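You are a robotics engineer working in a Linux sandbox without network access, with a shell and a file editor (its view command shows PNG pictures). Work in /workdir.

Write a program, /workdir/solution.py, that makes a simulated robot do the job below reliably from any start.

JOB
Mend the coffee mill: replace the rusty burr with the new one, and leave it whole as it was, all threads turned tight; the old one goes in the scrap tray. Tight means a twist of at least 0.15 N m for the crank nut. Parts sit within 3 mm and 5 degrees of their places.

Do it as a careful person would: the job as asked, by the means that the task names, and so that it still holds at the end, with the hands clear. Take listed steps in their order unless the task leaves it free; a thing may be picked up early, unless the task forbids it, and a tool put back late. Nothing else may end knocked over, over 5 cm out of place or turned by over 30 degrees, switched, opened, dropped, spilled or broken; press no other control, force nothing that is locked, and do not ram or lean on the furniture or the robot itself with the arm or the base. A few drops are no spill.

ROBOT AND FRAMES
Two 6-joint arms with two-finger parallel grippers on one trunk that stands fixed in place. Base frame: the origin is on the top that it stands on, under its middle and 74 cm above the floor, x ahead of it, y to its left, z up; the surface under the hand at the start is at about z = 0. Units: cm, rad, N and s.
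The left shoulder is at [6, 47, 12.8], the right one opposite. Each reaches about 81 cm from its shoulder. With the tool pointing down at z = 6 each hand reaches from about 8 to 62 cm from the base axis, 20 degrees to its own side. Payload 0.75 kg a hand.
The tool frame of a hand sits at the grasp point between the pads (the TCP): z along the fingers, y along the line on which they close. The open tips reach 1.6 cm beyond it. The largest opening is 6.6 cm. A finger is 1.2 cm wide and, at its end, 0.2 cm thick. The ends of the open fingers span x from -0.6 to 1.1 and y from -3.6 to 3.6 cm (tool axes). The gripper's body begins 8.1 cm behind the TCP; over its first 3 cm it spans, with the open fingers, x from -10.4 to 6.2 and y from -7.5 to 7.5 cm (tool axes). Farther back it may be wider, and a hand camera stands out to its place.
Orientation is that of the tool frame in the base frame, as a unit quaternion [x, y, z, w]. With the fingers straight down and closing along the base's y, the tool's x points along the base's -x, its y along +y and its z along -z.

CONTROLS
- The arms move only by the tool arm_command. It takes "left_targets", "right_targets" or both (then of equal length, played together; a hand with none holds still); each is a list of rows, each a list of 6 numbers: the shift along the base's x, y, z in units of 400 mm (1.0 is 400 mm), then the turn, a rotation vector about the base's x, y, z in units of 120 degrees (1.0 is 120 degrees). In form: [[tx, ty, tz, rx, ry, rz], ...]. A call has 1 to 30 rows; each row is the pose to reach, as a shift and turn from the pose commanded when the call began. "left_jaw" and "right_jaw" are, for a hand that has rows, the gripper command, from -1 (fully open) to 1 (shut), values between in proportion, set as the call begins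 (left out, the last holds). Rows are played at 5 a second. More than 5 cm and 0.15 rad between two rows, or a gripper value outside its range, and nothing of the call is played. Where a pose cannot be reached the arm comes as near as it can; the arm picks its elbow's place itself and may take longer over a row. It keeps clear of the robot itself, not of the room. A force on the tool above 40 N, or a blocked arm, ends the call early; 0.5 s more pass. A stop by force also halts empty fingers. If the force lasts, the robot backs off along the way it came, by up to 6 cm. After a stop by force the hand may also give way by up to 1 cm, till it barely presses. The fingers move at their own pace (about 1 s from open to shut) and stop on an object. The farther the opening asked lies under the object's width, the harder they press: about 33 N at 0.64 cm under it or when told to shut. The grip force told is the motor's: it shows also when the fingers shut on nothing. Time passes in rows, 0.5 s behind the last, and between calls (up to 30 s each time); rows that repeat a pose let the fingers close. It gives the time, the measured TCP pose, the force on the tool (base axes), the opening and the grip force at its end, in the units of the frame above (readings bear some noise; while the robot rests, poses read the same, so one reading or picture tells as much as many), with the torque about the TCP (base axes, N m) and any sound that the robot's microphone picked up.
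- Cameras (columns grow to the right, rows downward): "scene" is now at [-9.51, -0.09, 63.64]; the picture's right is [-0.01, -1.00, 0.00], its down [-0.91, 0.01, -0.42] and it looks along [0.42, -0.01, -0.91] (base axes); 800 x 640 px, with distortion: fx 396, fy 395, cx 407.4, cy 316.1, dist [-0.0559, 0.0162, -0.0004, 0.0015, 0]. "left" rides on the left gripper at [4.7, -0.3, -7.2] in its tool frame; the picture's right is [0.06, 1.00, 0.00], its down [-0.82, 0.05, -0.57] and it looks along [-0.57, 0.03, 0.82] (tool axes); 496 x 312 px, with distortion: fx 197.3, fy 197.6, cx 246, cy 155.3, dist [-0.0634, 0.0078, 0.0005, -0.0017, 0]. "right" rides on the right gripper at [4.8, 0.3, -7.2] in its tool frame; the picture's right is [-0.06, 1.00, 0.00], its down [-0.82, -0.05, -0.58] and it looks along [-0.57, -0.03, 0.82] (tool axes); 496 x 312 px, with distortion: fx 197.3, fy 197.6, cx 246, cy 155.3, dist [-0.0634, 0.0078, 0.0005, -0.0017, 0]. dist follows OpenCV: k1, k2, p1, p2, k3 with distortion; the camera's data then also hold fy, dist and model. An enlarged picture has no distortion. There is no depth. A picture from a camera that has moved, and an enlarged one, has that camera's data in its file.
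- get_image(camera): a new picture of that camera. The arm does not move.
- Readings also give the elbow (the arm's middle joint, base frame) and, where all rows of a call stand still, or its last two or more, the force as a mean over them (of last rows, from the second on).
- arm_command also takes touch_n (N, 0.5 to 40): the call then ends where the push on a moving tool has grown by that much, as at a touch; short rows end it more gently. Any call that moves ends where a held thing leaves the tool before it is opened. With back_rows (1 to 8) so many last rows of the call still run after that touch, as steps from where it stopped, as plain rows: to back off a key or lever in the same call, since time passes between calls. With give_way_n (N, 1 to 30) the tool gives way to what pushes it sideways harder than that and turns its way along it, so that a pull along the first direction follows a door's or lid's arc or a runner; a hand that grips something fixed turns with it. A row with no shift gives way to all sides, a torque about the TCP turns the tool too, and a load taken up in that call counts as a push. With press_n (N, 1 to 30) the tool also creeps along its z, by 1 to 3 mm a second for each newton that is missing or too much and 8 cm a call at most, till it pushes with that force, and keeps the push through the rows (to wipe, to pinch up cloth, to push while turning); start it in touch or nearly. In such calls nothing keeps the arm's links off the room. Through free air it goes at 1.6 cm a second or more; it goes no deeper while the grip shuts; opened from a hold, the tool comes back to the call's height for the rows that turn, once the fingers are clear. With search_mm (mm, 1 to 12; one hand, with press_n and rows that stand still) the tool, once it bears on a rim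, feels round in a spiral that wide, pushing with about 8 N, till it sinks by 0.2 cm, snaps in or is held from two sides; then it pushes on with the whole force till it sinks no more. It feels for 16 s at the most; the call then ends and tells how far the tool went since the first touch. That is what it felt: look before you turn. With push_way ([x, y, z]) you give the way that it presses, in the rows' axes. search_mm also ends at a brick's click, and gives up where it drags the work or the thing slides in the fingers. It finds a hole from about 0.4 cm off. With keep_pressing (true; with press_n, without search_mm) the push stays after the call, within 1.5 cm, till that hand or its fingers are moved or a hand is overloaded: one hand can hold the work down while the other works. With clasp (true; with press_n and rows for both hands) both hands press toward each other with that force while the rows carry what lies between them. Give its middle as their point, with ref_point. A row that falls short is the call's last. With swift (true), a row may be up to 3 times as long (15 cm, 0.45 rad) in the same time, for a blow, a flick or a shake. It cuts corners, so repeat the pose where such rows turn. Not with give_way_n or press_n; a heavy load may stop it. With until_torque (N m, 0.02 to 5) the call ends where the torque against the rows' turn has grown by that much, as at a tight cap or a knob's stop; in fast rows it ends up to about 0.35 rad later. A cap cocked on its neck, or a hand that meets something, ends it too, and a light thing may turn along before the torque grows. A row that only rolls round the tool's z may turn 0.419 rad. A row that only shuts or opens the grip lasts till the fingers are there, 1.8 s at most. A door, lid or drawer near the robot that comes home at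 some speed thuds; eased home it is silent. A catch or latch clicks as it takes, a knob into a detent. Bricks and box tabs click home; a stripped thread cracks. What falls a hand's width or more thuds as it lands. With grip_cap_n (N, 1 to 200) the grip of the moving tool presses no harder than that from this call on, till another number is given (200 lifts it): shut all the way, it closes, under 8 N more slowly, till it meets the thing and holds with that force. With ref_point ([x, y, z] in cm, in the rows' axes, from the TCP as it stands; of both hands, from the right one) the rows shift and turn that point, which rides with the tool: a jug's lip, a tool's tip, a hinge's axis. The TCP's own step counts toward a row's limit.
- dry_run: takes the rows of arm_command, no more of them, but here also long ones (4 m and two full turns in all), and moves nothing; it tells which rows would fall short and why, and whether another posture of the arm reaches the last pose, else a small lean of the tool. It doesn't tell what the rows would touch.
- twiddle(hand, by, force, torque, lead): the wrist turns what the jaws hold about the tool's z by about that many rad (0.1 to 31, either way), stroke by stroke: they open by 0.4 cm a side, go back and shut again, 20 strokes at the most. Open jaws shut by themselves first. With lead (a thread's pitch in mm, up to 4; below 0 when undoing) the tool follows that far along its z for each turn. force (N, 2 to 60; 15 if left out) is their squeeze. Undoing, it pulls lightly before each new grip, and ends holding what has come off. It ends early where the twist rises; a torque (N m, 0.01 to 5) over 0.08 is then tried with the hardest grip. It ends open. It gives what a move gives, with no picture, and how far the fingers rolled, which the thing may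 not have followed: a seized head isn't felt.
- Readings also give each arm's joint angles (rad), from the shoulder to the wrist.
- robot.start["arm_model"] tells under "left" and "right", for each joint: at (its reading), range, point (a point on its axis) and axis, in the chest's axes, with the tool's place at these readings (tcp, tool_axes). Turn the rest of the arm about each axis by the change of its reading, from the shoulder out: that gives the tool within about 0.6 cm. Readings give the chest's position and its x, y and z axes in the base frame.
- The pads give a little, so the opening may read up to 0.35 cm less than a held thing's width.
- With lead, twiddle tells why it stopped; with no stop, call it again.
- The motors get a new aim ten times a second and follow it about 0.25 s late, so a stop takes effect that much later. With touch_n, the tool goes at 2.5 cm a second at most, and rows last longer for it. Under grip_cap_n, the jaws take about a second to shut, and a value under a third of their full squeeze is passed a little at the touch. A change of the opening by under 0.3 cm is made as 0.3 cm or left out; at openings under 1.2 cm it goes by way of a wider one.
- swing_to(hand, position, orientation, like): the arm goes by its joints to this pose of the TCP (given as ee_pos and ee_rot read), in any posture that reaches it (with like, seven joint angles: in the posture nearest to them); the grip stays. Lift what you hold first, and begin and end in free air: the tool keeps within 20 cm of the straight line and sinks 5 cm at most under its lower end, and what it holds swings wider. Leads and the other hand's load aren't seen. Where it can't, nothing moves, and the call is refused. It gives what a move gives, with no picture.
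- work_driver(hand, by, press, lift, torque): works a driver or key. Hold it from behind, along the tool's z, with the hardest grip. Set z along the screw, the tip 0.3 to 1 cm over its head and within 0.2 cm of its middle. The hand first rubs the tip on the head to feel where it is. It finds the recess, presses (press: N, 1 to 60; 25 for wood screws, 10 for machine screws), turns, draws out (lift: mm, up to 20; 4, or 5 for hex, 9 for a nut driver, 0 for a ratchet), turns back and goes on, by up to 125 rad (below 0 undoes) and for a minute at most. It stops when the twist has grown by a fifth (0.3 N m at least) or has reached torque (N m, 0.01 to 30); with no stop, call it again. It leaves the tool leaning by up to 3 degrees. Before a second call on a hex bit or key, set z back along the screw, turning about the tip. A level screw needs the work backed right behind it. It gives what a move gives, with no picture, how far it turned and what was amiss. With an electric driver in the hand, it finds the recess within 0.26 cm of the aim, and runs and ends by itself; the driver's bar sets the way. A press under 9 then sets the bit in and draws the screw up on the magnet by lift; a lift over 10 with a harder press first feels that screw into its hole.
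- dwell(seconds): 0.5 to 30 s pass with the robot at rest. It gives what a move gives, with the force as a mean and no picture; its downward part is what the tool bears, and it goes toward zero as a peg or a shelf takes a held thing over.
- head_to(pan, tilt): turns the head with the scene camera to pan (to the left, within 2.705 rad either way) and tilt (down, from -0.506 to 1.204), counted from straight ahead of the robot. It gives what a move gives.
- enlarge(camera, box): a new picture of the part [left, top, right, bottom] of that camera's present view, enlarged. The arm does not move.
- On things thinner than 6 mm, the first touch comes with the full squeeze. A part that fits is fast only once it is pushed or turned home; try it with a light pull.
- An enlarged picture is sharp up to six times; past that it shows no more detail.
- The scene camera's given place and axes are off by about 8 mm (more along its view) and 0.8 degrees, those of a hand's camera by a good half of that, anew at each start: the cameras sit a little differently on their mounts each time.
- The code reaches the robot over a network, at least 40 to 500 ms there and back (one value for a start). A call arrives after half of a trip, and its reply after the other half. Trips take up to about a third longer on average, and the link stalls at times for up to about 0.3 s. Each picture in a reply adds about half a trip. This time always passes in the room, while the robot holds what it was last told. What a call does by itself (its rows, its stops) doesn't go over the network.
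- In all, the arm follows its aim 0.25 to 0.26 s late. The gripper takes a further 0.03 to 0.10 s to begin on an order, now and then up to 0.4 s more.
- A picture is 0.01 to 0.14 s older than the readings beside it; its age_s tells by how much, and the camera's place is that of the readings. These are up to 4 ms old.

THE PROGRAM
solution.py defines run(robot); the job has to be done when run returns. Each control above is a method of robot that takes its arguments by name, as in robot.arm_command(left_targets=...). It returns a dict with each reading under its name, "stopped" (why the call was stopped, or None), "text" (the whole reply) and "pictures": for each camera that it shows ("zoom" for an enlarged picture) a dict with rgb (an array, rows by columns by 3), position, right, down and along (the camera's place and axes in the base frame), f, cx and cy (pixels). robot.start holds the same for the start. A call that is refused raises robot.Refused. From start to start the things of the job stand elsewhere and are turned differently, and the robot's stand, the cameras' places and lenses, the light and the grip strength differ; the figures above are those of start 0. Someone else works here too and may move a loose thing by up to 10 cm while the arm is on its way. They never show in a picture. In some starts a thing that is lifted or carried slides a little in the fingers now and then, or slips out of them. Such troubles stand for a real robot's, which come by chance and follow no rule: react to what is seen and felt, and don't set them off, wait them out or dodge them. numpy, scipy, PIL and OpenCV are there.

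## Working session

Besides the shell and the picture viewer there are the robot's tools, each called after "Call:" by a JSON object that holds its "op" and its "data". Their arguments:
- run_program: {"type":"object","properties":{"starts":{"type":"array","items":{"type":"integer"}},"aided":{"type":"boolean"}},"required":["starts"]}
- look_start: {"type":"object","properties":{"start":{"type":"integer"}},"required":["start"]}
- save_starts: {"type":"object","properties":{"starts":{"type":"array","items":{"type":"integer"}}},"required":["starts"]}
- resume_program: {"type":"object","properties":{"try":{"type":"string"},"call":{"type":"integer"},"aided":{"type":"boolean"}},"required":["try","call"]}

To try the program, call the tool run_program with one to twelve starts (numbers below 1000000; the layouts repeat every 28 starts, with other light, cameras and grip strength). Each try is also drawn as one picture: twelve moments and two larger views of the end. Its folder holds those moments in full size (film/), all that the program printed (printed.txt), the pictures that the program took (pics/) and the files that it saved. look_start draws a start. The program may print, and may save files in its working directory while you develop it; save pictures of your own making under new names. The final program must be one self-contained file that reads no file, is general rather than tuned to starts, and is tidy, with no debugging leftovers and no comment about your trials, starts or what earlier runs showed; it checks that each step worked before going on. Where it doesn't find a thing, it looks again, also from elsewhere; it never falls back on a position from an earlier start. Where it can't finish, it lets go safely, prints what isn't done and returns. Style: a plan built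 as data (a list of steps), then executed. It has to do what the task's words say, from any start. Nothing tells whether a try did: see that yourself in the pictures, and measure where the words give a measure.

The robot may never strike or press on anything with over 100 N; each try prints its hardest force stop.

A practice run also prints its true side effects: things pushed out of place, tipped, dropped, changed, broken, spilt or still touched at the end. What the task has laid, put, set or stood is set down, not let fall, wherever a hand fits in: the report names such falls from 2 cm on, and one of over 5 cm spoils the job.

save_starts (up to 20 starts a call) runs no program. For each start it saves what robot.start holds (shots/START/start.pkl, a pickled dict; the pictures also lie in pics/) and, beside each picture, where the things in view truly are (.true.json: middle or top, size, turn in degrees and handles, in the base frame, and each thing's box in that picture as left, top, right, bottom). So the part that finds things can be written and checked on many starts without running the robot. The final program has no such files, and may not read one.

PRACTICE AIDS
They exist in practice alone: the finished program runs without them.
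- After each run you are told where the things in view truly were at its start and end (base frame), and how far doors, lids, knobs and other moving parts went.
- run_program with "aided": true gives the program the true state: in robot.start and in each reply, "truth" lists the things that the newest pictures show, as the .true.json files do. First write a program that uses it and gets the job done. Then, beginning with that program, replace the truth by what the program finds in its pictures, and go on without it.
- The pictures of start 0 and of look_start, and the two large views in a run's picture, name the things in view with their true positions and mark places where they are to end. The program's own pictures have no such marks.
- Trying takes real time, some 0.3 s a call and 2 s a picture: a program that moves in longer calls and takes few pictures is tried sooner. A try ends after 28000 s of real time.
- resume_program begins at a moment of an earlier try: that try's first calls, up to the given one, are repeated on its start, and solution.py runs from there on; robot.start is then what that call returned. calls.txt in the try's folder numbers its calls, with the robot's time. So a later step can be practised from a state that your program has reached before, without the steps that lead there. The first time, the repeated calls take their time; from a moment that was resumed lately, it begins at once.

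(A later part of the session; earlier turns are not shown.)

```bash
cd /workdir && cat models.py
```

```text
# ---------------------------------------------------------------- shapes (cm)

PLATE_Z = 7.27
TIP_Z = 17.14
KNOB_REACH = 4.6
MILL_HULL = [(x, y, z) for x in (-6.7, 6.7) for y in (-6.7, 6.7) for z in (0, PLATE_Z)] + [(1, 0, 18), (-1, 0, 18)]
CRANK_LEAN = rigid((0, 0, 0.056), (-0.047, 0, 0))
DOWN = rigid(turn=(0, np.pi, 0))


def finger_outline(tool, opening):
    edges = (((0.918, 0.272, 1.367), (1.4, 1.281, -1.0), 25),
             ((-1.736, 0.452, -3.0), (-0.093, -0.003, 1.533), 30),
             ((0.053, -0.002, 1.535), (0.736, 0.005, 1.543), 8))
    curves = []
    for a, b, count in edges:
        a, b = np.add(a, (0, opening / 2, 0)), np.add(b, (0, opening / 2, 0))
        curves += [line("dark", tool, a, b, count), line("dark", tool, b * (1, -1, 1), a * (1, -1, 1), count)]
    return curves


def cover_fingers(shot, tool, opening):
    finger = np.array([(0.88, 0, 1.55), (0.92, 0.27, 1.37), (1.8, 2.2, -3),
                       (-0.09, 0, 1.53), (-1.74, 0.45, -3), (-1.74, 2.5, -3)])
    for side in (1, -1):
        shot.cover(carry(tool, (finger + (0, opening / 2, 0)) * (1, side, 1)))


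def body_outline(mill, hopper):
    """The mill's two plates against the work top."""
    eye, bevel, curves = inv(mill)[:3, 3], 0.25, []
    for half, low, high, other_z, other_half in ((5.99, 6.43, PLATE_Z, 0.3, 6.75), (6.61, 0, 1.0, 7.0, 6.15)):
        for quarter in range(4):
            side = mill @ placed((0, 0, 0), quarter * np.pi / 2)
            z = low + bevel if inv(side)[0, 3] > half else high - bevel
            edge = line("teal", side, (half - bevel, half - 0.3, z), (half - bevel, 0.3 - half, z), 40, swell=bevel)
            sight = carry(inv(mill), edge.points) - eye
            sight = sight[:, :2] / sight[:, 2:]
            edge.seen = np.abs(eye[:2] + sight * (other_z - eye[2])).max(axis=1) > other_half
            if hopper:
                edge.seen &= np.linalg.norm(eye[:2] + sight * (12.6 - eye[2]), axis=1) > 4.55
            curves.append(edge)
    return curves


def tip_outline(mill):
    """The threaded end of the spindle."""
    return [circle("any", mill, 0.298, TIP_Z, 24), circle("any", mill, 0.395, 16.98, 24, -1),
            *flanks("any", mill, 0.395, 15.9, 16.98, 8)]


def teeth(kind, pose, inner, outer, z, facing=None, **options):
    """An edge of a disc with twelve teeth: all round, or where its "flanks" or its "half" face the camera."""
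    a = np.arange(1, 26) * np.pi / 12
    corners = np.column_stack([np.cos(a), np.sin(a)]) * np.where(np.arange(25) % 2, inner, outer)[:, None]
    runs = np.repeat(corners[:-1] - corners[1:], 2, axis=0)
    points = np.repeat(corners[1:], 2, axis=0) + runs * np.tile([0.3, 0.7], 24)[:, None]
    outward = points if facing == "half" else runs[:, ::-1] * (-1, 1)
    seen = np.sum((inv(pose)[:2, 3] - points * (facing != "half")) * outward, axis=1) > 0 if facing else True
    return Curve(kind, carry(pose, np.insert(points, 2, z, axis=1)), unit(runs) @ pose[:3, :2].T, seen, **options)


def bore(pose, z):
    return [circle("any", pose, 0.572, z, 32), circle("any", pose, 0.452, z - 0.12, 24, weight=0.5)]


def rim(pose):
    return [circle("brass", pose, 4.295, 5.52, 80, -1, swell=0.08), circle("any", pose, 4.295, 4.6, 80, 1, swell=0.08)]


def nut_outline(pose):
    return [circle("any", pose, 1.204, 1.7, 48, 1), circle("any", pose, 1.246, 1.68, 48, -1),
            circle("any", pose, 0.444, 1.7, 32), circle("any", pose, 1.23, 0.03, 48, 1, weight=0.5)]


def crank_outline(pose):
    """The crank, leaning towards its knob as it does when it rests."""
    pose = pose @ CRANK_LEAN
    knob = pose @ rigid((0, KNOB_REACH, 0))
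    return [circle("any", pose, 1.178, 1.39, 48), circle("any", pose, 1.19, 0.0, 48, 1, weight=0.5), *bore(pose, 1.4),
            line("any", pose, (0.63, 3.4, 0.6), (0.63, 1.4, 0.6), 12),
            line("any", pose, (-0.63, 1.4, 0.6), (-0.63, 3.4, 0.6), 12),
            circle("warm", knob, 1.1, 2.32, 32, -1, False), circle("any", knob, 0.7, 3.06, 24, 0, False, weight=0.5)]


def ring_outline(pose):
    return [teeth("any", pose, 1.642, 1.904, 0.98), teeth("dark", pose, 1.642, 1.904, 0.015, "flanks"), *bore(pose, 1.0)]


def sleeve_outline(pose):
    return [circle("any", pose, 0.9, 1.78, 48), circle("any", pose, 0.89, 0.0, 48, 1), *bore(pose, 1.8),
            *flanks("any", pose, 0.9, 0.1, 1.7, 6)]


def hopper_outline(pose):
    curves = [circle("any", pose, 0.867, 4.39, 32), circle("any", pose, 2.04, 2.54, 48), *bore(pose, 4.4), *rim(pose)]
    for third in (1, 3, 5):
        spoke = pose @ placed((0, 0, 3.77), third * np.pi / 3)
        curves += [line("any", spoke, (1.1, 0.18, 0), (2.8, 0.18, 0), 10), line("any", spoke, (2.8, -0.18, 0), (1.1, -0.18, 0), 10)]
    return curves


def worn_burr_outline(pose):
    return [circle("any", pose, 0.886, 2.97, 48), circle("warm", pose, 1.855, 0.0, 64, 1), *bore(pose, 3.0)]


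def sharp_burr_outline(pose):
    return [circle("any", pose, 0.886, 2.97, 48), teeth("any", pose, 1.629, 1.985, 0.02, "half", weight=1.5), *bore(pose, 3.0)]


class Part:
    """A piece of the mill. Its frame lies at the foot of its bore; place is that frame as last known."""

    def __init__(self, name, outline, colour, seat, height, width, radius, grip, period=None):
        self.name, self.outline, self.colour, self.period = name, outline, colour, period
        self.seat, self.height, self.width, self.radius, self.grip = seat, height, width, radius, grip
        self.place = None

    def face(self):
        """Points on its upper face."""
        a = np.arange(10) * np.pi / 5
        radius = (0.57 + self.width / 2 * 0.92) / 2
        return np.column_stack([radius * np.cos(a), radius * np.sin(a), np.full(10, self.height)])

    def hull(self):
        a = np.arange(16) * np.pi / 8
        top = 5.6 if self.radius > 4 else self.height
        discs = [(0, self.radius, 0), (0, self.radius, top)] + [(KNOB_REACH, 1.1, z) for z in (0, 3.1) if self.name == "crank"]
        return np.array([(r * np.cos(t), y + r * np.sin(t), z) for t in a for y, r, z in discs])


def make_parts():
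    """By name: outline, colour; the height of its foot on the mill, its hub's height and width, its
    radius, the TCP's height over its foot in a grip, and the turn after which it looks the same."""
    return {row[0]: Part(*row) for row in (
        ("nut", nut_outline, is_brass, 15.87, 1.7, 2.5, 1.3, 1.9),
        ("crank", crank_outline, is_steel, 14.47, 1.4, 2.4, 1.2, 1.85, 2 * np.pi),
        ("ring", ring_outline, is_dark, 13.47, 1.0, 3.8, 1.9, 1.72, np.pi / 6),
        ("sleeve", sleeve_outline, is_steel, 11.67, 1.8, 1.8, 0.9, 2.05),
        ("hopper", hopper_outline, is_brass, PLATE_Z, 4.4, 1.8, 4.4, 5.2, 2 * np.pi / 3),
        ("rusty burr", worn_burr_outline, is_rust, PLATE_Z, 3.0, 1.8, 1.9, 3.75),
        ("new burr", sharp_burr_outline, is_steel, PLATE_Z, 3.0, 1.8, 1.9, 3.75, np.pi / 6))}


# ---------------------------------------------------------------- finding things

CELL = 0.4
MAP = np.stack(np.meshgrid(np.arange(-6, 50, CELL), np.arange(-56, 56, CELL), indexing="ij"), axis=-1)


def refine(shot, outline, guess, pivot, doubt, start=None, reaches=(5, 3, 2, 2)):
    """Fits a pose in the camera's frame. doubt is the covariance of the guess's nudge."""
    root = np.linalg.cholesky(doubt)
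    start = None if start is None else np.linalg.solve(root, start)
    fit = Fit(lambda u: [(shot, c) for c in outline(nudged(guess, root @ u, pivot))], np.ones(6), start, reaches)
    fit.nudge, fit.doubt = root @ fit.x, root @ np.linalg.inv(fit.info) @ root.T
    fit.pose = nudged(guess, fit.nudge, pivot)
    return fit


def peaks(points, scores, apart, count):
    """The indices of the best points that lie apart from each other."""
    scores, found = scores.copy(), []
    while len(found) < count and scores.max() > 0:
        found.append(int(np.argmax(scores)))
        scores[np.linalg.norm(points - points[found[-1]], axis=1) < apart] = 0
    return found


def colour_scores(shot, part, pose, shifts):
    uv = shot.project(carry(pose, part.face())[:, None] + shifts)
    seen = shot.within(uv)
    return np.sum(part.colour(shot.colours(uv)) * seen, axis=0) / np.maximum(seen.sum(axis=0), 5)


def find_part(shot, part, guess, reach, spread, turn=0.0):
    """The best fit of the part within reach (x, y, z) and turn of a guess in the camera's frame, or None."""
    pixel = np.linalg.norm(carry(guess, (0, 0, part.height))) / shot.f
    shifts = grid((reach[0], 1.5 * pixel), (reach[1], 1.5 * pixel), (reach[2], 0.12))
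    likeness = np.concatenate([colour_scores(shot, part, guess, some @ guess[:3, :3].T)
                               for some in np.array_split(shifts, len(shifts) // 20000 + 1)])
    best = np.argsort(-likeness)[:30000]
    shifts = shifts[best[likeness[best] > 0.3]]
    if not len(shifts):
        return None
    round_edges = [c for c in part.outline(guess) if not part.period or c.round]
    scores = shift_scores(shot, round_edges, shifts @ guess[:3, :3].T)
    yaws = grid((min(turn, part.period / 2), 0.05))[:, 0] if part.period else [0.0]
    near, fits = grid((2 * pixel, pixel), (2 * pixel, pixel), (0, 1)), []
    for index in peaks(shifts, scores, 0.3, 3):
        tries = []
        for yaw in yaws:
            pose = guess @ placed(shifts[index], yaw)
            score = shift_scores(shot, part.outline(pose), near @ guess[:3, :3].T)
            tries.append((score.max(), rigid(guess[:3, :3] @ near[np.argmax(score)]) @ pose))
        pose = max(tries, key=lambda t: t[0])[1]
        start = np.r_[0, 0, shifts[index, 2], 0, 0, 0]
        fit = refine(shot, part.outline, pose @ rigid(-start[:3]), part.height, np.diag(np.square(spread)), start, (3, 2, 2))
        fit.likeness = colour_scores(shot, part, fit.pose, np.zeros((1, 3)))[0]
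        fits.append(fit)
    return max(fits, key=lambda f: f.support)


def fit_mount(shot, opening, given):
    """The true pose of a hand's camera in its tool frame, from the outline of the fingers."""
    def mount(x):
        return rigid(x[:3]) @ given @ rigid(turn=x[3:])

    shifts = grid((1.2, 0.06), (1.2, 0.06), (0, 1))
    shift = shifts[np.argmax(shift_scores(shot, finger_outline(inv(given), opening), shifts, 3))]
    fit = Fit(lambda x: [(shot, c) for c in finger_outline(inv(mount(x)), opening)],
              [0.4] * 3 + [0.006] * 3, np.r_[-given[:3, :3] @ shift, 0, 0, 0], (14, 10, 8, 5, 3, 2, 2))
    return mount(fit.x), fit


def find_mill(shot, outline, guess, doubt):
    """Fits the mill, searching as far round the guess as its doubt asks: first its plates, then its lean."""
    def best(starts, reaches):
        fits = [refine(shot, outline, guess, 12, doubt, start, reaches) for start in starts]
        return max(fits, key=lambda fit: fit.support * fit.share)

    plates = np.array([[1, 0, 0, 0, -7, 0], [0, 1, 0, 7, 0, 0], [0, 0, 0, 0, 0, 1]])
    spread = plates @ doubt @ plates.T
    sigma = np.sqrt(np.diag(spread))
    if sigma[:2].max() < 0.25:
        return best([None], (6, 4, 3, 2, 2))
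    step = 4 * np.linalg.norm(carry(guess, (0, 0, PLATE_Z))) / shot.f
    shifts = grid((min(3.5 * sigma[0], 12), step), (min(3.5 * sigma[1], 12), step), (0, 1))
    tries, scores = [], []
    for yaw in grid((min(3 * sigma[2], 0.75), 0.06))[:, 0]:
        curves = [c.thinned(4) for c in outline(guess @ placed((0, 0, 0), yaw)) if len(c.points) >= 40]
        scores.append(shift_scores(shot, curves, shifts @ guess[:3, :3].T, 5) + 1e-6)
        tries.append(shifts + (0, 0, yaw))
    tries = np.concatenate(tries)
    fit = best(tries[peaks(tries * (1, 1, 6), np.concatenate(scores), 0.7, 5)] @ inv(spread) @ plates @ doubt,
               (14, 10, 8, 6, 4, 3, 2, 2))
    if fit.share > 0.8 or doubt[3, 3] < 0.01 ** 2:
        return fit
    return best([fit.nudge + (7 * b, -7 * a, 0, a, b, 0) for a, b in grid((0.08, 0.04), (0.08, 0.04))], (10, 8, 6, 4, 3, 2, 2))


def top_view(shot, z):
    """The colours of the picture on the cells of the map, taken to lie at height z."""
    uv = shot.project(carry(inv(shot.pose), np.dstack([MAP, np.full(MAP.shape[:2], z)])))
    return shot.colours(uv) * shot.within(uv)[..., None]


def largest_patch(mask):
    """The middle and the area of the largest patch of map cells."""
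    count, labels = cv2.connectedComponents(np.uint8(mask))
    if count < 2:
        return None, 0.0
    cells = MAP[labels == np.argmax(np.bincount(labels.ravel())[1:]) + 1]
    return np.array(cv2.minAreaRect(np.float32(cells))[0]), len(cells) * CELL ** 2


def mill_in_scene(shot):
    """The mill's place from its teal plate and brass hopper, or None."""
    colours = top_view(shot, PLATE_Z)
    teal = cv2.GaussianBlur(is_teal(colours), (0, 0), 4 / CELL)
    brass = cv2.GaussianBlur(is_brass(top_view(shot, 12.9)), (0, 0), 3 / CELL)
    guess = inv(shot.pose) @ rigid((*MAP.reshape(-1, 2)[np.argmax(teal * brass)], 0))
    fit = find_mill(shot, lambda mill: body_outline(mill, True) + rim(mill @ rigid((0, 0, PLATE_Z))), guess,
                    np.diag(np.square([2, 2, 0.5, 0.015, 0.015, 0.25])))
    mill = shot.pose @ fit.pose
    return placed(carry(mill, (0, 0, 8)) * (1, 1, 0), yaw_of(mill)) if fit.share > 0.4 else None


def tray_in_scene(shot):
    """The middle of the red scrap tray, or None."""
    red = cv2.morphologyEx(np.uint8(is_red(top_view(shot, 2.0)) > 0.5), cv2.MORPH_CLOSE, np.ones((5, 5)))
    middle, area = largest_patch(red)
    return middle if area > 90 else None


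def bare_cells(shot):
    """Where the picture shows bare work top, and where it shows the robot or nothing."""
    colours = cv2.blur(top_view(shot, 0), (2, 2))
    bare = (light(colours) > 0.4) & (np.abs(warmth(colours)) < 0.22) & (greenness(colours) > -0.11)
    return bare, light(colours) < 0.38
```

```bash
cd /workdir && cat arm.py
```

```text
# ---------------------------------------------------------------- the arms

JOINTS = [0, 1, 3, 4, 5, 6]
ARM_LENGTH = 59.0
HAND_LENGTH = 20.0


class Mishap(Exception):
    """Something did not go as expected."""


def between(a, b, pace, turn_pace, least=1):
    """Evenly spaced poses after a, up to b."""
    step = gap(b, a)
    count = max(least, int(np.ceil(max(np.linalg.norm(step[:3]) / pace, np.linalg.norm(step[3:]) / turn_pace))))
    return [moved(a, step * (i + 1) / count) for i in range(count)]


def upright(point, yaw=0.0):
    """A tool pose with the fingers down; the camera looks from behind towards yaw."""
    return placed(point, yaw) @ DOWN


class Arm:
    """Moves one arm through true poses, allowing for its joints' offsets, sag and friction."""

    def __init__(self, robot, name):
        self.robot, self.name, self.side = robot, name, 1 if name == "left" else -1
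        self.model = robot.start["arm_model"][name]
        self.chest = rigid(robot.start["chest position"])
        self.shoulder = carry(self.chest, self.model["point"][1])
        self.offsets, self.trim, self.way = np.zeros(6), np.zeros(6), np.zeros(6)
        self.note(robot.start)
        self.sync()

    def note(self, reply):
        self.last, key = reply, self.name + "_"
        self.read = rigid(reply[key + "ee_pos"], Rotation.from_quat(reply[key + "ee_rot"]).as_rotvec())
        self.angles = np.array(reply[key + "joint angles"])[JOINTS]
        self.opening = reply[key + "opening"]
        return reply

    def chain(self, angles):
        """The tool's pose at these angles, and how it shifts and turns for one rad of each joint."""
        pose, axes, points = self.chest, [], []
        for i, angle in zip(JOINTS, angles):
            axis, point = unit(np.array(self.model["axis"][i])), np.array(self.model["point"][i])
            axes.append(pose[:3, :3] @ axis)
            points.append(carry(pose, point))
            pose = pose @ rigid(point, axis * (angle - self.model["at"][i])) @ rigid(-point)
        pose = pose @ rigid(self.model["tcp"], Rotation.from_matrix(np.transpose(self.model["tool_axes"])).as_rotvec())
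        return pose, np.vstack([np.cross(axes, pose[:3, 3] - points).T, np.transpose(axes)])

    def bias(self, angles, offsets):
        """What takes a pose as it is read to the true one."""
        return self.chain(angles + offsets)[0] @ inv(self.chain(angles)[0])

    @property
    def pose(self):
        return self.bias(self.angles, self.offsets) @ self.read

    def in_range(self, yaw):
        """The same yaw, counted within the wrist's range."""
        middle = -self.side * 1.2
        return middle + wrap(yaw - middle)

    def yaw(self, pose):
        return self.in_range(yaw_of(pose @ DOWN))

    def ceiling(self, point):
        """How high the TCP gets over this point with the fingers down."""
        room = ARM_LENGTH ** 2 - np.sum((point[:2] - self.shoulder[:2]) ** 2)
        return self.shoulder[2] - HAND_LENGTH + np.sqrt(max(room, 0))

    def lead(self, slopes, way):
        """How far each joint's aim must lie from it, to move that way against weight and friction."""
        reach = np.linalg.norm(slopes[:2, 0])
        middle = np.array([0, -0.52 * reach, -5, 0, 0, 0])
        friction = np.array([2.5, 2 + 0.42 * reach, 6, 2.5, 5, 3.5])
        return (middle + friction * way) / 1000 + self.trim

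    def resting_aim(self):
        """The command that keeps the arm where it is."""
        slopes = self.chain(self.angles)[1]
        return moved(self.read, slopes @ self.lead(slopes, 0))

    def sync(self):
        """Makes the commanded pose a known one."""
        self.aim = self.resting_aim()
        self.note(self.robot.swing_to(hand=self.name, position=self.aim[:3, 3].tolist(),
                                      orientation=Rotation.from_matrix(self.aim[:3, :3]).as_quat().tolist(),
                                      like=self.last[self.name + "_joint angles"]))

    def command(self, steps, opening=None, **options):
        """Plays shifts and turns from the commanded pose; tells whether all were played."""
        if opening is not None:
            options[self.name + "_jaw"] = float(np.clip(1 - opening / 3.3, -1, 1))
        options[self.name + "_targets"] = (np.array(steps) / np.repeat([40, np.radians(120)], 3)).tolist()
        stopped = self.note(self.robot.arm_command(**options))["stopped"]
        self.aim = self.resting_aim() if stopped else moved(self.aim, steps[-1])
        if stopped and not ("until_torque" in options and "torque" in stopped):
            raise Mishap(stopped)
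        return not stopped

    def follow(self, path, rest=True, **options):
        """Moves through true poses, one a row. With rest, each joint ends in the middle of its friction."""
        angles, mark, aims = self.angles, self.angles, [self.aim]
        residue = gap(self.read, self.chain(angles)[0])
        for pose in path:
            for _ in range(2):
                read = inv(self.bias(angles, self.offsets)) @ pose
                end, slopes = self.chain(angles)
                angles = angles + np.clip(np.linalg.solve(slopes, gap(read, end) - residue), -0.3, 0.3)
            turned = np.abs(angles - mark) > 0.003
            self.way = np.where(turned, np.sign(angles - mark), self.way)
            mark = np.where(turned, angles, mark)
            aims += between(aims[-1], moved(read, slopes @ self.lead(slopes, self.way)), 4.9, 0.145)
        aims = aims[1:] + aims[-1:]
        if rest:
            self.way = np.zeros(6)
            aims.append(moved(read, slopes @ self.lead(slopes, 0)))
        while aims:
            turns = np.abs([self.yaw(aim) - self.yaw(self.aim) for aim in aims[:30]])
            count = int(np.argmax(turns > 2.8)) or len(turns)
            self.command([gap(aim, self.aim) for aim in aims[:count]], **options)
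            aims = aims[count:]

    def line(self, a, b, pace):
        """Poses after a, up to b, turning the way that the wrist allows."""
        turn = self.yaw(b) - self.yaw(a)
        unturned = moved(b, np.r_[0, 0, 0, 0, 0, -turn])
        poses = between(a, unturned, pace, 0.12, max(1, int(np.ceil(abs(turn) / 0.125))))
        return [moved(pose, np.r_[0, 0, 0, 0, 0, turn * (i + 1) / len(poses)]) for i, pose in enumerate(poses)]

    def go(self, *poses, pace=3.0, **options):
        path = [self.pose]
        for pose in poses:
            path += self.line(path[-1], pose, pace)
        self.follow(path[1:], **options)

    def settle(self, goal, within, tries=6):
        """Comes at the goal again and again, every joint moving, till it is within so much of it."""
        for count in range(tries):
            miss, slopes = gap(goal, self.pose), self.chain(self.angles)[1]
            if np.linalg.norm(miss[:2]) < within and abs(miss[2]) < 2.5 * within:
                return
            if count:
                self.trim += np.linalg.solve(slopes, np.clip(miss, -0.6, 0.6)) * (0.25 + 0.5 * ramp(np.linalg.norm(miss[:3]), 0.2, 0.5))
            back = moved(goal, -slopes @ [0.010, 0, 0.02, 0.012, -0.025, 0.012])
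            self.follow([*between(self.pose, back, 3, 0.12), back, *between(back, goal, 9, 9, 3)])

    def lower(self, goal, pace):
        """Goes down to the goal, and on by what it falls short."""
        self.go(goal, pace=pace)
        short = self.pose[2, 3] - goal[2, 3]
        if short > 0.12:
            self.go(raised(goal, -min(short, 0.35)))

    def roll(self, angle, rise=0.0, pace=0.3, **options):
        """Turns the last joint alone, anticlockwise as seen from above."""
        count = int(np.ceil(abs(angle) / pace))
        whole = np.r_[0, 0, rise, -self.aim[:3, 2] * angle]
        return self.command([whole * min(i + 1, count) / count for i in range(count + 1)], **options)

    def jaws(self, opening, **options):
        self.command(np.zeros((2, 6)), opening=opening, **options)


class Hand(Arm):
    """An arm with its camera. Each sight of the mill improves joint offsets, camera mount and the mill's place."""

    def __init__(self, robot, name, mill):
        pic = robot.start["pictures"][name]
        shot = Shot(pic)
        self.given = inv(rigid(robot.start[name + "_ee_pos"], Rotation.from_quat(robot.start[name + "_ee_rot"]).as_rotvec())) @ shot.pose
        super().__init__(robot, name)
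        self.mount = fit_mount(shot, self.opening, self.given)[0]
        self.lens = shot
        self.mill, self.stand = mill, np.r_[mill[:2, 3], yaw_of(mill)]
        self.doubt = np.diag(np.square([0.015, 0.015, 0.02, 0.035, 0.035, 0.035, 1.1, 1.1, 0.012] + [0.04] * 3 + [0.006] * 3))
        self.part = self.hold = None

    def look(self, points, margin):
        """A picture from the hand of these points and a margin round them, with the camera's true pose."""
        points = carry(inv(self.pose @ self.mount), points)
        box = self.lens.box_round(points, margin)
        shot = Shot(self.robot.enlarge(camera=self.name, box=box)["pictures"]["zoom"], self.lens.top)
        self.read = shot.pose @ inv(self.given)
        shot.pose = self.pose @ self.mount
        cover_fingers(shot, inv(self.mount), self.opening)
        return shot

    def sight(self, shot, outline, shifted=False):
        """Fits the mill in a picture just taken; tells whether it was there."""
        def seen(state):
            camera = self.bias(self.angles, state[:6]) @ self.read @ rigid(state[9:12], state[12:]) @ self.mount
            return inv(camera) @ placed((*state[6:8], 0), state[8]) @ rigid((0, 0, 12))

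        state = np.r_[self.offsets, self.stand, np.zeros(6)]
        doubt = self.doubt + np.diag(np.square([0.0004] * 6 + ([4, 4, 0.25] if shifted else [0.03, 0.03, 0.002]) + [0] * 6))
        middle = seen(state)
        slopes = np.column_stack([gap(inv(middle) @ seen(state + 1e-4 * e), np.eye(4)) / 1e-4 for e in np.eye(15)])
        prior = slopes @ doubt @ slopes.T + np.diag(np.square([0.03] * 3 + [0.002] * 3))
        fit = find_mill(shot, outline, middle @ rigid((0, 0, -12)), prior)
        if fit.share < 0.62 or fit.support < (60 if shifted else 15):
            return False
        gain = doubt @ slopes.T @ inv(prior)
        self.offsets, self.stand, shift, turn = np.split(state + gain @ fit.nudge, [6, 9, 12])
        self.mount = rigid(shift, turn) @ self.mount
        self.doubt = doubt - gain @ (prior - fit.doubt) @ gain.T
        shot.pose = self.pose @ self.mount
        mill = shot.pose @ fit.pose
        self.mill = placed(carry(mill, (0, 0, 15)) - (0, 0, 15), yaw_of(mill))
        return True

    def travel(self, goal, **options):
        """Goes up, across and down to the goal, high over the mill where the way leads near it."""
        start, hang = self.pose, self.hold[2, 3] if self.part else 1.6
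        across = self.line(start, goal, 3.0)
        near = min(np.linalg.norm(pose[:2, 3] - self.mill[:2, 3]) for pose in [start, *across]) < 13.5
        level = hang + (TIP_Z + 1.8 if near else 7.0)
        path = [start.copy(), *across]
        for pose in path:
            pose[2, 3] = min(max(pose[2, 3], level), self.ceiling(pose[:3, 3]))
        self.follow([*between(start, path[0], 3, 0.12), *path[1:], *between(path[-1], goal, 3, 0.12)], **options)
```

```bash
cd /workdir && cat job.py
```

```text
# ---------------------------------------------------------------- the job

PLAN = [
    ("survey", "new burr"),
    ("unscrew", "nut"),
    ("park", "nut"),
    ("park", "crank"),
    ("park", "ring"),
    ("park", "sleeve"),
    ("park", "hopper"),
    ("scrap", "rusty burr"),
    ("install", "new burr"),
    ("install", "hopper"),
    ("install", "sleeve"),
    ("install", "ring"),
    ("install", "crank"),
    ("install", "nut"),
    ("tighten", "nut"),
]

PITCH = 0.12
THREAD = 0.75
STROKE = np.radians(240)
GRIP = 20
CRANK_GRIP = np.radians(67.5)


class Job:
    def __init__(self, robot):
        self.robot, self.parts = robot, make_parts()
        self.stack = [self.parts[name] for name in ("rusty burr", "hopper", "sleeve", "ring", "crank", "nut")]
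        scene = Shot(robot.start["pictures"]["scene"])
        self.scene_mill = mill_in_scene(scene)
        self.bare = bare_cells(scene)[0]
        self.left, self.right = (Hand(robot, name, self.scene_mill) for name in ("left", "right"))
        self.worker = self.left if self.scene_mill[1, 3] > 2.5 else self.right
        self.rise, self.home_yaw = 0.0, {}

    def other(self, hand):
        return self.left if hand is self.right else self.right

    # ---- looking

    def mill_outline(self, mill):
        curves = body_outline(mill, self.parts["hopper"] in self.stack)
        if self.parts["hopper"] in self.stack:
            curves += [c.weighed(0.4) for c in rim(mill @ rigid((0, 0, PLATE_Z)))]
        if self.parts["nut"] not in self.stack:
            curves += tip_outline(mill)
        elif self.rise == 0:
            curves += nut_outline(mill @ rigid((0, 0, self.parts["nut"].seat)))[:3]
        return curves

    def sight(self, hand, margin=1.0):
        """Looks at the mill from where the hand is."""
        shot = hand.look(carry(hand.mill, MILL_HULL), margin)
        if hand.part:
            shot.cover(carry(inv(hand.mount) @ hand.hold, hand.part.hull()))
        if hand.sight(shot, self.mill_outline) or hand.sight(shot, self.mill_outline, shifted=True):
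            return shot
        raise Mishap("the mill is not where it was")

    def view_mill(self, hand, yaw=0.0, height=21.5, back=1.5, **options):
        """Goes over the mill and looks at it, once more if it has been moved."""
        for _ in range(3):
            was = hand.mill
            hand.travel(hand.mill @ upright((0, 0, height), yaw) @ rigid((back, 0, 0)), **options)
            shot = self.sight(hand)
            if np.linalg.norm(gap(hand.mill, was)[:2]) < 1.5:
                break
        return shot

    def see_on_spindle(self, hand, shot, part, lift=0.0, play=0.25):
        """The part's pose on the spindle, or None."""
        turn = np.pi if part.name not in self.home_yaw else 0.4
        guess = hand.mill @ placed((0, 0, part.seat + lift), self.home_yaw.get(part.name, 0))
        lean = 0.05 if part.name == "crank" else 0.01
        fit = find_part(shot, part, inv(shot.pose) @ guess, (0.1, 0.1, play), [0.05, 0.05, 0.3, lean, lean, 0.1], turn)
        return shot.pose @ fit.pose if fit and fit.share > 0.4 else None

    def see_on_top(self, shot, part, point, reach):
        """The pose of the part, standing within reach of a point, or None."""
        guess = placed(point, 0 if part.place is None else yaw_of(part.place))
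        fit = find_part(shot, part, inv(shot.pose) @ guess, (reach, reach, 0), [0.3, 0.3, 0.25, 0.01, 0.01, 0.1], np.pi)
        return shot.pose @ fit.pose if fit and fit.share > 0.55 and fit.support > 30 else None

    def scene_shift(self, hand):
        """What takes a place in the scene camera's pictures to the same place for this hand."""
        return np.r_[hand.mill[:2, 3] - self.scene_mill[:2, 3], 0]

    def scene_tile(self, middle, reach):
        """An enlarged scene picture of the work top round a point."""
        scene = Shot(self.robot.start["pictures"]["scene"])
        uv = scene.project(carry(inv(scene.pose), grid((reach, reach), (reach, reach), (0, 1)) + middle))
        box = np.clip(np.r_[uv.min(axis=0), uv.max(axis=0)].round(), 0, np.tile(scene.size, 2))
        return Shot(self.robot.enlarge(camera="scene", box=box.tolist())["pictures"]["zoom"])

    def search(self, part):
        """Looks for a part all over the work top."""
        for hand in (self.left, self.right):
            self.rest(hand)
        for middle in ((24, -34, 0), (24, 0, 0), (24, 34, 0)):
            place = self.see_on_top(self.scene_tile(middle, 19), part, middle, 19)
            if place is not None:
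                place[2, 3] = 0.2
                return place
        raise Mishap(f"the {part.name} is not to be seen")

    def locate(self, hand, part):
        """Brings the open hand over a loose part and finds its place; None if it is out of reach."""
        for _ in range(4):
            if part.place is None:
                part.place = self.search(part)
            if hand.ceiling(part.place[:3, 3]) < part.grip + 4:
                return None
            self.rest(self.other(hand))
            was = part.place
            hand.travel(raised(self.grasp(hand, part), 5.5), opening=part.width + 1.6)
            part.place = self.see_on_top(hand.look(carry(was, part.hull()), 3), part, was[:3, 3], 3)
            if part.place is None:
                hand.travel(raised(hand.pose, 8))
                part.place = self.see_on_top(hand.look(carry(was, part.hull()), 13), part, was[:3, 3], 13)
            elif np.linalg.norm(gap(part.place, was)[:2]) < 1.5:
                return part.place
        raise Mishap(f"the {part.name} is not to be found")

    def check_hold(self, hand):
        """Finds how the part sits in the fingers."""
        part = hand.part
        if abs(hand.opening - part.width) > 0.45:
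            raise Mishap(f"the {part.name} is not in the fingers")
        shot = hand.look(carry(hand.pose @ hand.hold, part.hull()), 0.5)
        fit = find_part(shot, part, inv(hand.mount) @ hand.hold, (0.5, 0.5, 0.36), [0.3, 0.3, 0.2, 0.025, 0.025, 0.1], 0.2)
        if fit is None or fit.share < 0.4:
            raise Mishap(f"the {part.name} sits badly in the fingers")
        hand.hold = hand.mount @ fit.pose

    # ---- handling

    def rest(self, hand):
        """Takes an empty hand out of the way."""
        goal = upright((24, 33 * hand.side, 27))
        if np.linalg.norm(gap(hand.pose, goal)[:3]) > 3:
            hand.travel(goal)

    def grasp(self, hand, part, yaw=0.0):
        """The tool's pose for gripping the part, turned as near to yaw as the part allows."""
        if part.name == "crank":
            yaw = yaw_of(part.place) - hand.side * CRANK_GRIP
        elif part.period:
            yaw += wrap(yaw_of(part.place) - yaw, part.period)
        return upright(part.place[:3, 3] + (0, 0, part.grip), yaw) @ rigid((-0.15, 0, 0))

    def shut(self, hand, part, force=GRIP):
        hand.jaws(0, grip_cap_n=force)
        dbg("shut", hand)
        if abs(hand.opening - part.width) > 0.3:
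            raise Mishap(f"the fingers missed the {part.name}")

    def grip(self, hand, part):
        """Comes down on a part from over it and takes hold."""
        goal = self.grasp(hand, part)
        hand.go(raised(goal, 2.0))
        hand.settle(raised(goal, 2.0), 0.12)
        hand.lower(goal, 0.7)
        dbg("at", hand, goal)
        if np.linalg.norm(gap(goal, hand.pose)[:3]) > 0.5:
            raise Mishap(f"the fingers do not get round the {part.name}")
        before = hand.pose
        self.shut(hand, part)
        place = part.place.copy() if part.period else placed(part.place[:3, 3], hand.yaw(goal))
        hand.part, hand.hold = part, inv(before) @ place
        hand.hold[1, 3] = 0

    def take_off(self, hand, part):
        """Lifts the uppermost part off the spindle."""
        self.rest(self.other(hand))
        yaw = -hand.side * CRANK_GRIP if part.name == "crank" else 0.0
        shot = self.view_mill(hand, yaw, 22.5, opening=part.width + 1.6)
        lift = self.rise if part.name == "nut" else 0.0
        seen = self.see_on_spindle(hand, shot, part, lift)
        if seen is None:
            raise Mishap(f"the {part.name} is not to be seen on the spindle")
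        yaw = self.home_yaw.setdefault(part.name, yaw_of(inv(hand.mill) @ seen))
        part.place = hand.mill @ placed((0, 0, part.seat + lift), yaw)
        self.grip(hand, part)
        hand.go(raised(self.grasp(hand, part), TIP_Z + 1.8 - part.place[2, 3]), pace=0.9)
        self.stack.remove(part)
        self.check_hold(hand)

    def take(self, hand, part):
        """Gets a part into this hand, passed on by the other one if it is out of reach."""
        if hand.part is part:
            return
        if part in self.stack and hand is self.worker:
            return self.take_off(hand, part)
        if part in self.stack or self.other(hand).part is part or self.locate(hand, part) is None:
            self.take(self.other(hand), part)
            self.set_down(self.other(hand), self.free_spot(self.other(hand), shared=True))
            part.place = rigid(hand.mill[:3, 3] - self.other(hand).mill[:3, 3]) @ part.place
            if self.locate(hand, part) is None:
                raise Mishap(f"the {part.name} is out of reach")
        self.grip(hand, part)
        hand.go(raised(hand.pose, 3), pace=1.0)
        self.check_hold(hand)

    def free_spot(self, hand, shared=False):
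        """Where the held part has room, near the mill; shared: within reach of both hands."""
        part, cells = hand.part, MAP + self.scene_shift(hand)[:2]
        bare, hidden = bare_cells(Shot(self.robot.get_image(camera="scene")["pictures"]["scene"]))
        free = cv2.medianBlur(np.uint8(np.where(hidden, self.bare, bare)), 3) > 0
        for each in self.parts.values():
            if each is not part and each not in self.stack and each.place is not None:
                for point in carry(each.place, [(0, 0, 0), (0, KNOB_REACH * (each.name == "crank"), 0)]):
                    free &= np.linalg.norm(cells - point[:2], axis=-1) > max(each.radius + 0.7, 2.6)
        overhang = -hand.side * KNOB_REACH / 2 * (part.name == "crank")
        room = (part.radius + abs(overhang) + 1.8, max(part.radius + 1.8, part.width / 2 + 3.8))
        clear = distance_transform_edt(free, sampling=CELL / np.array(room))
        cells = cells - (overhang, 0)
        away = cells - hand.mill[:2, 3]
        cost = np.linalg.norm(away, axis=-1) + 60 * np.maximum(1 - clear, 0) + 5 * np.maximum(1.3 - clear, 0)
        cost += 99 * ((np.abs(away[..., 1]) < 14) & (away[..., 0] < 14))
        cost += 99 * ((np.linalg.norm(cells, axis=-1) < 16) | (cells[..., 0] < 5))
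        for arm in (hand, self.other(hand)) if shared else (hand,):
            reach = np.linalg.norm(cells - arm.shoulder[:2], axis=-1)
            cost += 3 * np.maximum(reach - 52, 0) + 99 * ((reach > 55.5) | (reach < 20))
        if not shared:
            cost += 12 * (np.abs(cells[..., 1]) < 10)
        dbg("spot", cost.min(), cells.reshape(-1, 2)[np.argmin(cost)], clear.ravel()[np.argmin(cost)])
        return np.r_[cells.reshape(-1, 2)[np.argmin(cost)], 0]

    def let_go(self, hand):
        hand.jaws(hand.part.width + 1.4)
        hand.part = None

    def set_down(self, hand, point):
        """Stands the held part on a level surface at this point."""
        part = hand.part
        place = placed(point, hand.side * np.pi / 2 if part.name == "crank" else yaw_of(DOWN @ hand.hold))
        hand.travel(raised(place @ inv(hand.hold), 2.5))
        self.check_hold(hand)
        goal = place @ inv(hand.hold)
        hand.go(raised(goal, 0.8), pace=1.0, rest=False)
        hand.go(raised(goal, -0.3), pace=0.3)
        dbg("down", hand, goal)
        self.let_go(hand)
        hand.go(raised(goal, 5.5), pace=1.5)
        part.place = self.see_on_top(hand.look(carry(place, part.hull()), 2), part, point, 1.5)

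    def thread_on(self, hand):
        """Lowers the held part over the spindle, down to its seat."""
        part = hand.part
        yaw = self.home_yaw.get(part.name, yaw_of(DOWN @ hand.hold)) if part.period else yaw_of(DOWN @ hand.hold)
        lean = CRANK_LEAN if part.name == "crank" else np.eye(4)
        seat = part.seat + THREAD * (part.name == "nut")

        def over(z):
            return hand.mill @ placed((0, 0, z), yaw) @ inv(hand.hold @ lean)

        hand.travel(over(TIP_Z + 2.2) @ rigid((0, 8 * hand.side, 0) if part.name == "hopper" else (-2.2, 0, 0)))
        self.check_hold(hand)
        self.sight(hand)
        hand.go(over(TIP_Z + 2.2), over(TIP_Z + 0.7))
        for _ in range(3):
            goal = over(TIP_Z + 0.7)
            hand.settle(goal, 0.05)
            self.check_hold(hand)
            if np.linalg.norm(gap(over(TIP_Z + 0.7), goal)[:2]) < 0.06:
                break
        dbg("over", hand, over(TIP_Z + 0.7))
        for depth in (0.8, 1.2):
            hand.go(over(TIP_Z - depth), pace=0.25)
            self.check_hold(hand)
            foot = inv(hand.mill) @ hand.pose @ hand.hold @ lean
            dbg("in", hand, over(TIP_Z - depth))
            dbg("foot", foot[:3, 3], np.degrees(foot[:2, 2]))
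            if foot[2, 3] < max(TIP_Z - 0.55, seat + 0.2):
                break
        else:
            hand.go(over(TIP_Z + 2.2), pace=0.5)
            raise Mishap(f"the {part.name} does not go over the spindle")
        if part.name != "nut":
            hand.go(over(seat - 0.25), pace=0.5)
            dbg("seat", hand, over(seat))

    # ---- the steps

    def survey(self, burr):
        """Each hand looks at the mill from several sides; then the new burr is found."""
        for hand in (self.left, self.right):
            self.rest(hand)
        helper = self.other(self.worker)
        for yaw, back in ((-helper.side * 1.5, -7), (-helper.side * 0.5, -3)):
            helper.travel(helper.mill @ upright((0, 7 * helper.side, 23), yaw))
            self.sight(helper, 5)
        self.rest(helper)
        for yaw, height, back in ((0, 25, 2), (-self.worker.side * 1.5, 23, 1), (0, 22, 2)):
            self.view_mill(self.worker, yaw, height, back)
        self.rest(self.worker)
        self.locate(self.right, burr)

    def stroke_start(self, hand, nut, way):
        """Turns the open fingers to where a stroke that way begins, and finds the nut's height."""
        yaw = -hand.side * np.radians(40) - way * STROKE / 2
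        if np.linalg.norm(hand.pose[:3, 3] - carry(hand.mill, (0, 0, nut.seat + nut.grip))) > 2:
            self.rest(self.other(hand))
            self.view_mill(hand, yaw, 22, opening=4.2)
        else:
            hand.roll(yaw - hand.yaw(hand.pose), pace=0.4)
        seen = self.see_on_spindle(hand, self.sight(hand), nut, self.rise)
        if seen is None:
            raise Mishap("the nut is not to be seen on the spindle")
        height = seen[2, 3] - hand.mill[2, 3] - nut.seat
        goal = upright(carry(hand.mill, (0, 0, nut.seat + self.rise + nut.grip)), yaw)
        dbg("nut", height, self.rise, gap(goal, hand.pose)[:3])
        if np.linalg.norm(gap(goal, hand.pose)[:3]) > 1:
            hand.go(goal, pace=1.0)
        hand.settle(goal, 0.1)
        return height

    def unscrew(self, nut):
        hand = self.worker
        for _ in range(11):
            self.stroke_start(hand, nut, 1)
            self.shut(hand, nut, 20)
            hand.roll(STROKE, rise=PITCH * STROKE / (2 * np.pi))
            dbg("turned", hand)
            hand.jaws(4.2)
            self.rise = min(self.rise + 0.075, THREAD)

    def park(self, part):
        self.take(self.worker, part)
        self.set_down(self.worker, self.free_spot(self.worker))

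    def scrap(self, part):
        hand = self.left
        self.take(hand, part)
        middle = tray_in_scene(Shot(self.robot.get_image(camera="scene")["pictures"]["scene"]))
        if middle is None:
            raise Mishap("the scrap tray is not to be seen")
        self.set_down(hand, np.r_[middle, 0.4] + self.scene_shift(hand))

    def install(self, part):
        hand = self.worker
        self.take(hand, part)
        self.rest(self.other(hand))
        self.thread_on(hand)
        if part.name == "nut":
            self.stack.append(part)
            return
        self.let_go(hand)
        self.stack.append(part)
        hand.go(raised(hand.pose, 21.5 - hand.pose[2, 3]), pace=2.0)
        seen = self.see_on_spindle(hand, self.sight(hand), part)
        dbg("sits", None if seen is None else (inv(hand.mill) @ seen)[:3, 3] - (0, 0, part.seat))

    def tighten(self, nut):
        hand = self.worker
        self.let_go(hand)
        for _ in range(16):
            self.stroke_start(hand, nut, -1)
            self.shut(hand, nut, 20)
            free = hand.roll(-STROKE, rise=-0.25, pace=0.2, until_torque=0.2)
            dbg("turned", hand)
            hand.jaws(4.2)
            self.rise = max(self.rise - 0.075, 0.001)
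            if not free:
                break
        hand.go(raised(hand.pose, 5))
        self.sight(hand)
        self.rest(hand)

    def recover(self):
        """After a mishap: lets go of what is not well held, and gets the hands into free air."""
        for hand in (self.left, self.right):
            if hand.part and abs(hand.opening - hand.part.width) > 0.45:
                hand.part = None
            if not hand.part:
                hand.jaws(4.2)
                hand.go(raised(hand.pose, max(0, min(22, hand.ceiling(hand.pose[:3, 3])) - hand.pose[2, 3])))
            hand.sync()

    def do(self, step, name):
        for _ in range(3):
            try:
                getattr(self, step)(self.parts[name])
                return True
            except Mishap as mishap:
                print(f"{step} {name}: {mishap}")
                dbg("MISHAP", step, name, mishap)
                self.recover()
        return False


def run(robot):
    job = Job(robot)
    for step, name in PLAN:
        if not job.do(step, name):
            print("not done:", step, name)
            return
```

```bash
cd /workdir && cat dev.py lib.py ed.py lg.sh pm.py; ls; ls runs | tail -30
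```

```text
# ======== development wrapper
import pickle, time, traceback, io, types
np.set_printoptions(precision=2,suppress=True,linewidth=200)
D=types.SimpleNamespace(n=0,calls=0,truth=None,t=0,job=None,pic=None)
NAMES={'nut':'crank nut','crank':'mill crank','ring':'setting ring','sleeve':'spacer sleeve','hopper':'bean hopper','rusty burr':'rusty burr','new burr':'new burr'}
def log(*a):
    with open('log.txt','a') as f: print(*[round(float(x),2) if isinstance(x,(float,np.floating)) else x for x in a],file=f)
def tru(name):
    for t in D.truth or []:
        if t['name']==NAMES.get(name,name) and 'centre' in t: return f"TRUE {t['centre']} y{t['yaw']:.0f} t{t['tilt']} z{t['foot_top_z'][0]}"
    return ''
def dbg(tag,*a):
    if a and isinstance(a[0],Arm):
        s=a[0];r=s.last;k=s.name
        e=f"err={gap(s.pose,a[1])*[1,1,1,57.3,57.3,57.3]}" if len(a)>1 else f"yaw={np.degrees(s.yaw(s.pose)):.0f}"
        log(f" {tag} {k[0]} c{D.calls} t={D.t:.0f} p={s.pose[:3,3]} {e} F={np.array(r[k+'_wrist_force'])} Tz={r[k+'_torque'][2]} o={s.opening} g={r[k+'_gripper_force']} {r['stopped'] or ''} {r.get('sound') or ''}")
    else: log(' '+tag,*a)
class Spy:
    def __init__(s,robot): s.r=robot;s.start=robot.start;s.Refused=robot.Refused
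    def __getattr__(s,k):
        def call(**kw):
            r=getattr(s.r,k)(**kw);D.calls+=1;D.t=r.get('time_s',D.t)
            for l in r['text'].split('\n'):
                if 'sound' in l.lower() or 'heard' in l.lower() or 'short' in l.lower(): log('   TEXT',D.calls,l[:200])
            if r.get('pictures'):
                D.n+=1;p=dict(list(r['pictures'].values())[0]);D.truth=r.get('truth');p.update(truth=D.truth,tag=D.step+' '+kw['camera'][0],t=D.t,calls=[]);D.pic=p
                h=getattr(D.job,kw['camera'],None)
                if h: p['top']=h.lens.top;p['hand']=dict(name=h.name,angles=h.angles,offsets=h.offsets,mount=h.mount,given=h.given,opening=h.opening,hold=h.hold,part=h.part and h.part.name,mill=h.mill,aim=h.aim)
                dump()
            return r
        return call
def dump(): pickle.dump(D.pic,open(f'p{D.n:03d}.pkl','wb'))
_find_part=find_part
def find_part(shot,part,guess,*a):
    f=_find_part(shot,part,guess,*a);held=[h for h in (D.job.left,D.job.right) if h.part is part]
    D.pic['calls'].append(dict(kind='held' if held else 'part',part=part.name,guess=guess,args=a,pose=shot.pose,clear=np.packbits(shot.clear),fit=f and f.pose,mount=held[0].mount if held else None));dump()
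    if f is None: log(f'  p{D.n} {part.name} NONE',tru(part.name));return f
    Q=(held[0].mount if held else shot.pose)@f.pose
    log(f"  p{D.n} {'held' if held else 'see'} {part.name} sh={f.share:.2f} su={f.support:.0f} li={f.likeness:.2f} {Q[:3,3]} {np.degrees(np.r_[Q[:2,2],yaw_of(Q)]).round(1)}",tru(part.name))
    return f
_find_mill=find_mill
def find_mill(shot,outline,guess,doubt):
    f=_find_mill(shot,outline,guess,doubt);D.mf=f
    if D.job: D.pic['calls'].append(dict(kind='mill',guess=guess,doubt=doubt,stack=[p.name for p in D.job.stack],rise=D.job.rise,clear=np.packbits(shot.clear),fit=f.pose,pose=shot.pose));dump()
    return f
_sight=Hand.sight
def sight(s,shot,outline,shifted=False):
    ok=_sight(s,shot,outline,shifted);f=D.mf
    log(f"  p{D.n} mill {s.name[0]} {'' if ok else 'FAIL'}{'SHIFTED' if shifted else ''} sh={f.share:.2f} su={f.support:.0f} d={f.nudge*[1,1,1,57.3,57.3,57.3]} at={s.mill[:3,3]} {np.degrees(yaw_of(s.mill)):.1f}",tru('coffee mill'))
    return ok
Hand.sight=sight
class Pk(pickle.Pickler):
    def persistent_id(s,o):
        if isinstance(o,Spy): return 'robot'
        if isinstance(o,(type,types.FunctionType)) and globals().get(getattr(o,'__name__','')) is o and o.__module__==__name__: return o.__name__
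def run(robot):
    spy=Spy(robot);first=0;D.step='init'
    if RESUME:
        u=pickle.Unpickler(open(RESUME,'rb'));u.persistent_load=lambda k:spy if k=='robot' else globals()[k]
        job,first,D.n,D.calls,spy.start=u.load()
        for h in (job.left,job.right): h.lens=Shot(spy.start['pictures'][h.name])
    else: job=Job(spy)
    D.job=job
    try:
        for i,(step,name) in list(enumerate(PLAN))[first:LAST]:
            D.step=f'{step} {name}';log(f'STEP {i} {D.step} call={D.calls} t={D.t:.0f} pics={D.n}')
            Pk(open(f's{i}.pkl','wb')).dump((job,i,D.n,D.calls,spy.start))
            if not job.do(step,name): log('GAVE UP');break
        log(f'END call={D.calls} t={D.t:.0f} pics={D.n}',*[np.degrees(h.offsets) for h in (job.left,job.right)])
        Pk(open(f's{i+1}.pkl','wb')).dump((job,i+1,D.n,D.calls,spy.start))
    except Exception: log(traceback.format_exc())
import glob,pickle,os,sys
exec(open('/workdir/core.py').read());exec(open('/workdir/models.py').read());exec(open('/workdir/arm.py').read())
from dbg import draw,save,tru,bundle
from mont import mont
np.set_printoptions(precision=2,suppress=True,linewidth=170)
def pics(*runs):
    out={}
    for r in runs:
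        for f in sorted(glob.glob(f'/workdir/runs/{r}*/p[0-9]*.pkl')): out[int(f[-7:-4])]=pickle.load(open(f,'rb'))
    return out
def camera(p): return p['skew']@Shot(p).pose@inv(p['given'])@p['mount']
def crop(p,uv,r=40,k=5): return cv2.resize(cv2.getRectSubPix(p['rgb'][...,::-1].copy(),(2*r,2*r),(float(round(uv[0])+.5),float(round(uv[1])+.5))),None,fx=k,fy=k,interpolation=cv2.INTER_CUBIC)
def fk(M,q):
    T=np.eye(4)
    for i,a in zip(JOINTS,q):
        pt=np.array(M['point'][i]);T=T@rigid(pt,unit(np.array(M['axis'][i]))*(a-M['at'][i]))@rigid(-pt)
    E=np.eye(4);E[:3,:3]=Rotation.from_matrix(np.array(M['tool_axes']).T).as_matrix();E[:3,3]=M['tcp']
    return rigid([0,0,12.79])@T@E
def ik(M,T,side=-1):
    yaw=np.arctan2(-T[1,0],-T[0,0]);yaw=wrap(yaw+side*1.3)-side*1.3
    q=np.array([1.2,.3,1.3,0,1.6,1.2+side*yaw])
    for i in range(20): q=q+np.linalg.solve(jacobian(M,q),gap(T,fk(M,q)))*(.5 if i<5 else 1)
    return q
def load(run,i): return pickle.load(open(sorted(glob.glob(f'/workdir/runs/{run}'))[-1]+f'/p{i:03d}.pkl','rb'))
def shot_of(p,c):
    s=Shot(p,p.get('top'));s.pose=c['pose'];s.clear=np.unpackbits(c['clear'])[:s.clear.size].reshape(s.clear.shape);return s
PARTS=make_parts()
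def part_crop(p,c,pose=None,size=330,over=True,m=1.5):
    s=shot_of(p,c);part=PARTS[c['part']];T=pose if pose is not None else c['fit'] if c['fit'] is not None else c['guess']
    mid=carry(T,(0,2*(part.name=='crank'),part.height/2));r=max(part.radius,3*(part.name=='crank'),1.4)*m*s.f/mid[2]
    f=Fit(lambda x:[(s,k) for k in part.outline(T)],[1],reaches=(2,)) if over else None
    return cv2.resize(draw(s,f,pairs=[],k=max(1,int(round(size/2/r))),crop=(*s.project(mid),r)),(size,size),interpolation=cv2.INTER_AREA)
def mill_outline_of(c):
    def o(mill):
        h='hopper' in c['stack'];cs=body_outline(mill,h)
        if h: cs+=[k.weighed(.4) for k in rim(mill@rigid((0,0,PLATE_Z)))]
        if 'nut' not in c['stack']: cs+=tip_outline(mill)
        elif c['rise']==0: cs+=nut_outline(mill@rigid((0,0,15.87)))[:3]
        return cs
    return o
NAMES={'nut':'crank nut','crank':'mill crank','ring':'setting ring','sleeve':'spacer sleeve','hopper':'bean hopper','rusty burr':'rusty burr','new burr':'new burr'}
def each(pat):
    for r in sorted(glob.glob('/workdir/runs/'+pat)):
        for f in sorted(glob.glob(r+'/p[0-9]*.pkl')):
            yield r.split('/')[-1],int(f[-7:-4]),pickle.load(open(f,'rb'))
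def tru(p,name):
    for t in p['truth'] or []:
        if t['name']==NAMES.get(name,name) and 'centre' in t: return t
def sub(f,*pairs):
    s=open(f).read()
    for a,b in pairs:
        assert a in s,(f,a)
        s=s.replace(a,b)
    open(f,'w').write(s)
def cut(f,a,b,new):
    s=open(f).read();i=s.index(a);j=s.index(b,i+1) if b else len(s);open(f,'w').write(s[:i]+new+s[j:])
#!/bin/bash
# lg.sh run before after [pattern]
grep -B${2:-3} -A${3:-4} "${4:-MISHAP}" runs/$1/log.txt | sed -E 's/ +/ /g;s/\[ /[/g;s/; the commanded.*//;s/ Tz=/ T/;s/ li=/ l/;s/ su=/ /;s/ sh=/ /;s/TRUE/T/' | cut -c1-${W:-150}
import sys,pickle,glob,cv2
from mont import mont
run=sorted(glob.glob(f'runs/{sys.argv[1]}*'))[-1];fs={int(f[-7:-4]):f for f in sorted(glob.glob(run+'/p[0-9]*.pkl'))}
idx=eval(sys.argv[2]) if len(sys.argv)>2 and sys.argv[2]!='all' else list(fs)
P=[(i,pickle.load(open(fs[i],'rb'))) for i in idx if i in fs]
w=int(sys.argv[4]) if len(sys.argv)>4 else 496
cv2.imwrite('v/a.png',mont([p['rgb'][...,::-1] for i,p in P],int(sys.argv[3]) if len(sys.argv)>3 else 4,w,[f"{i} {p['tag']}" for i,p in P]))
arm.py
build.sh
cal1.pkl
core.py
dbg.py
dev.py
dev0.py
dev1.py
dev2.py
ed.py
job.py
kin.py
layouts.txt
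lg.sh
lib.py
models.py
mont.py
old
pics
pm.py
rect.py
runs
shots
solution.py
start0
t1.py
t10.py
t11.py
t12.py
t13.py
t14.py
t15.py
t16.py
t17.py
t18.py
t19.py
t2.py
t20.py
t3.py
t4.py
t5.py
t6.py
t7.py
t8.py
t9.py
v
015_start11
015_start8
016_start0
016_start5
017_start0
018_start0
019_start0
019_start1
019_start11
019_start13
019_start2
019_start21
019_start3
019_start9
020_start0
020_start2
021_start0
022_start0
023_start1
023_start10
023_start11
023_start13
023_start2
023_start3
023_start4
023_start5
023_start6
023_start7
023_start8
023_start9
```

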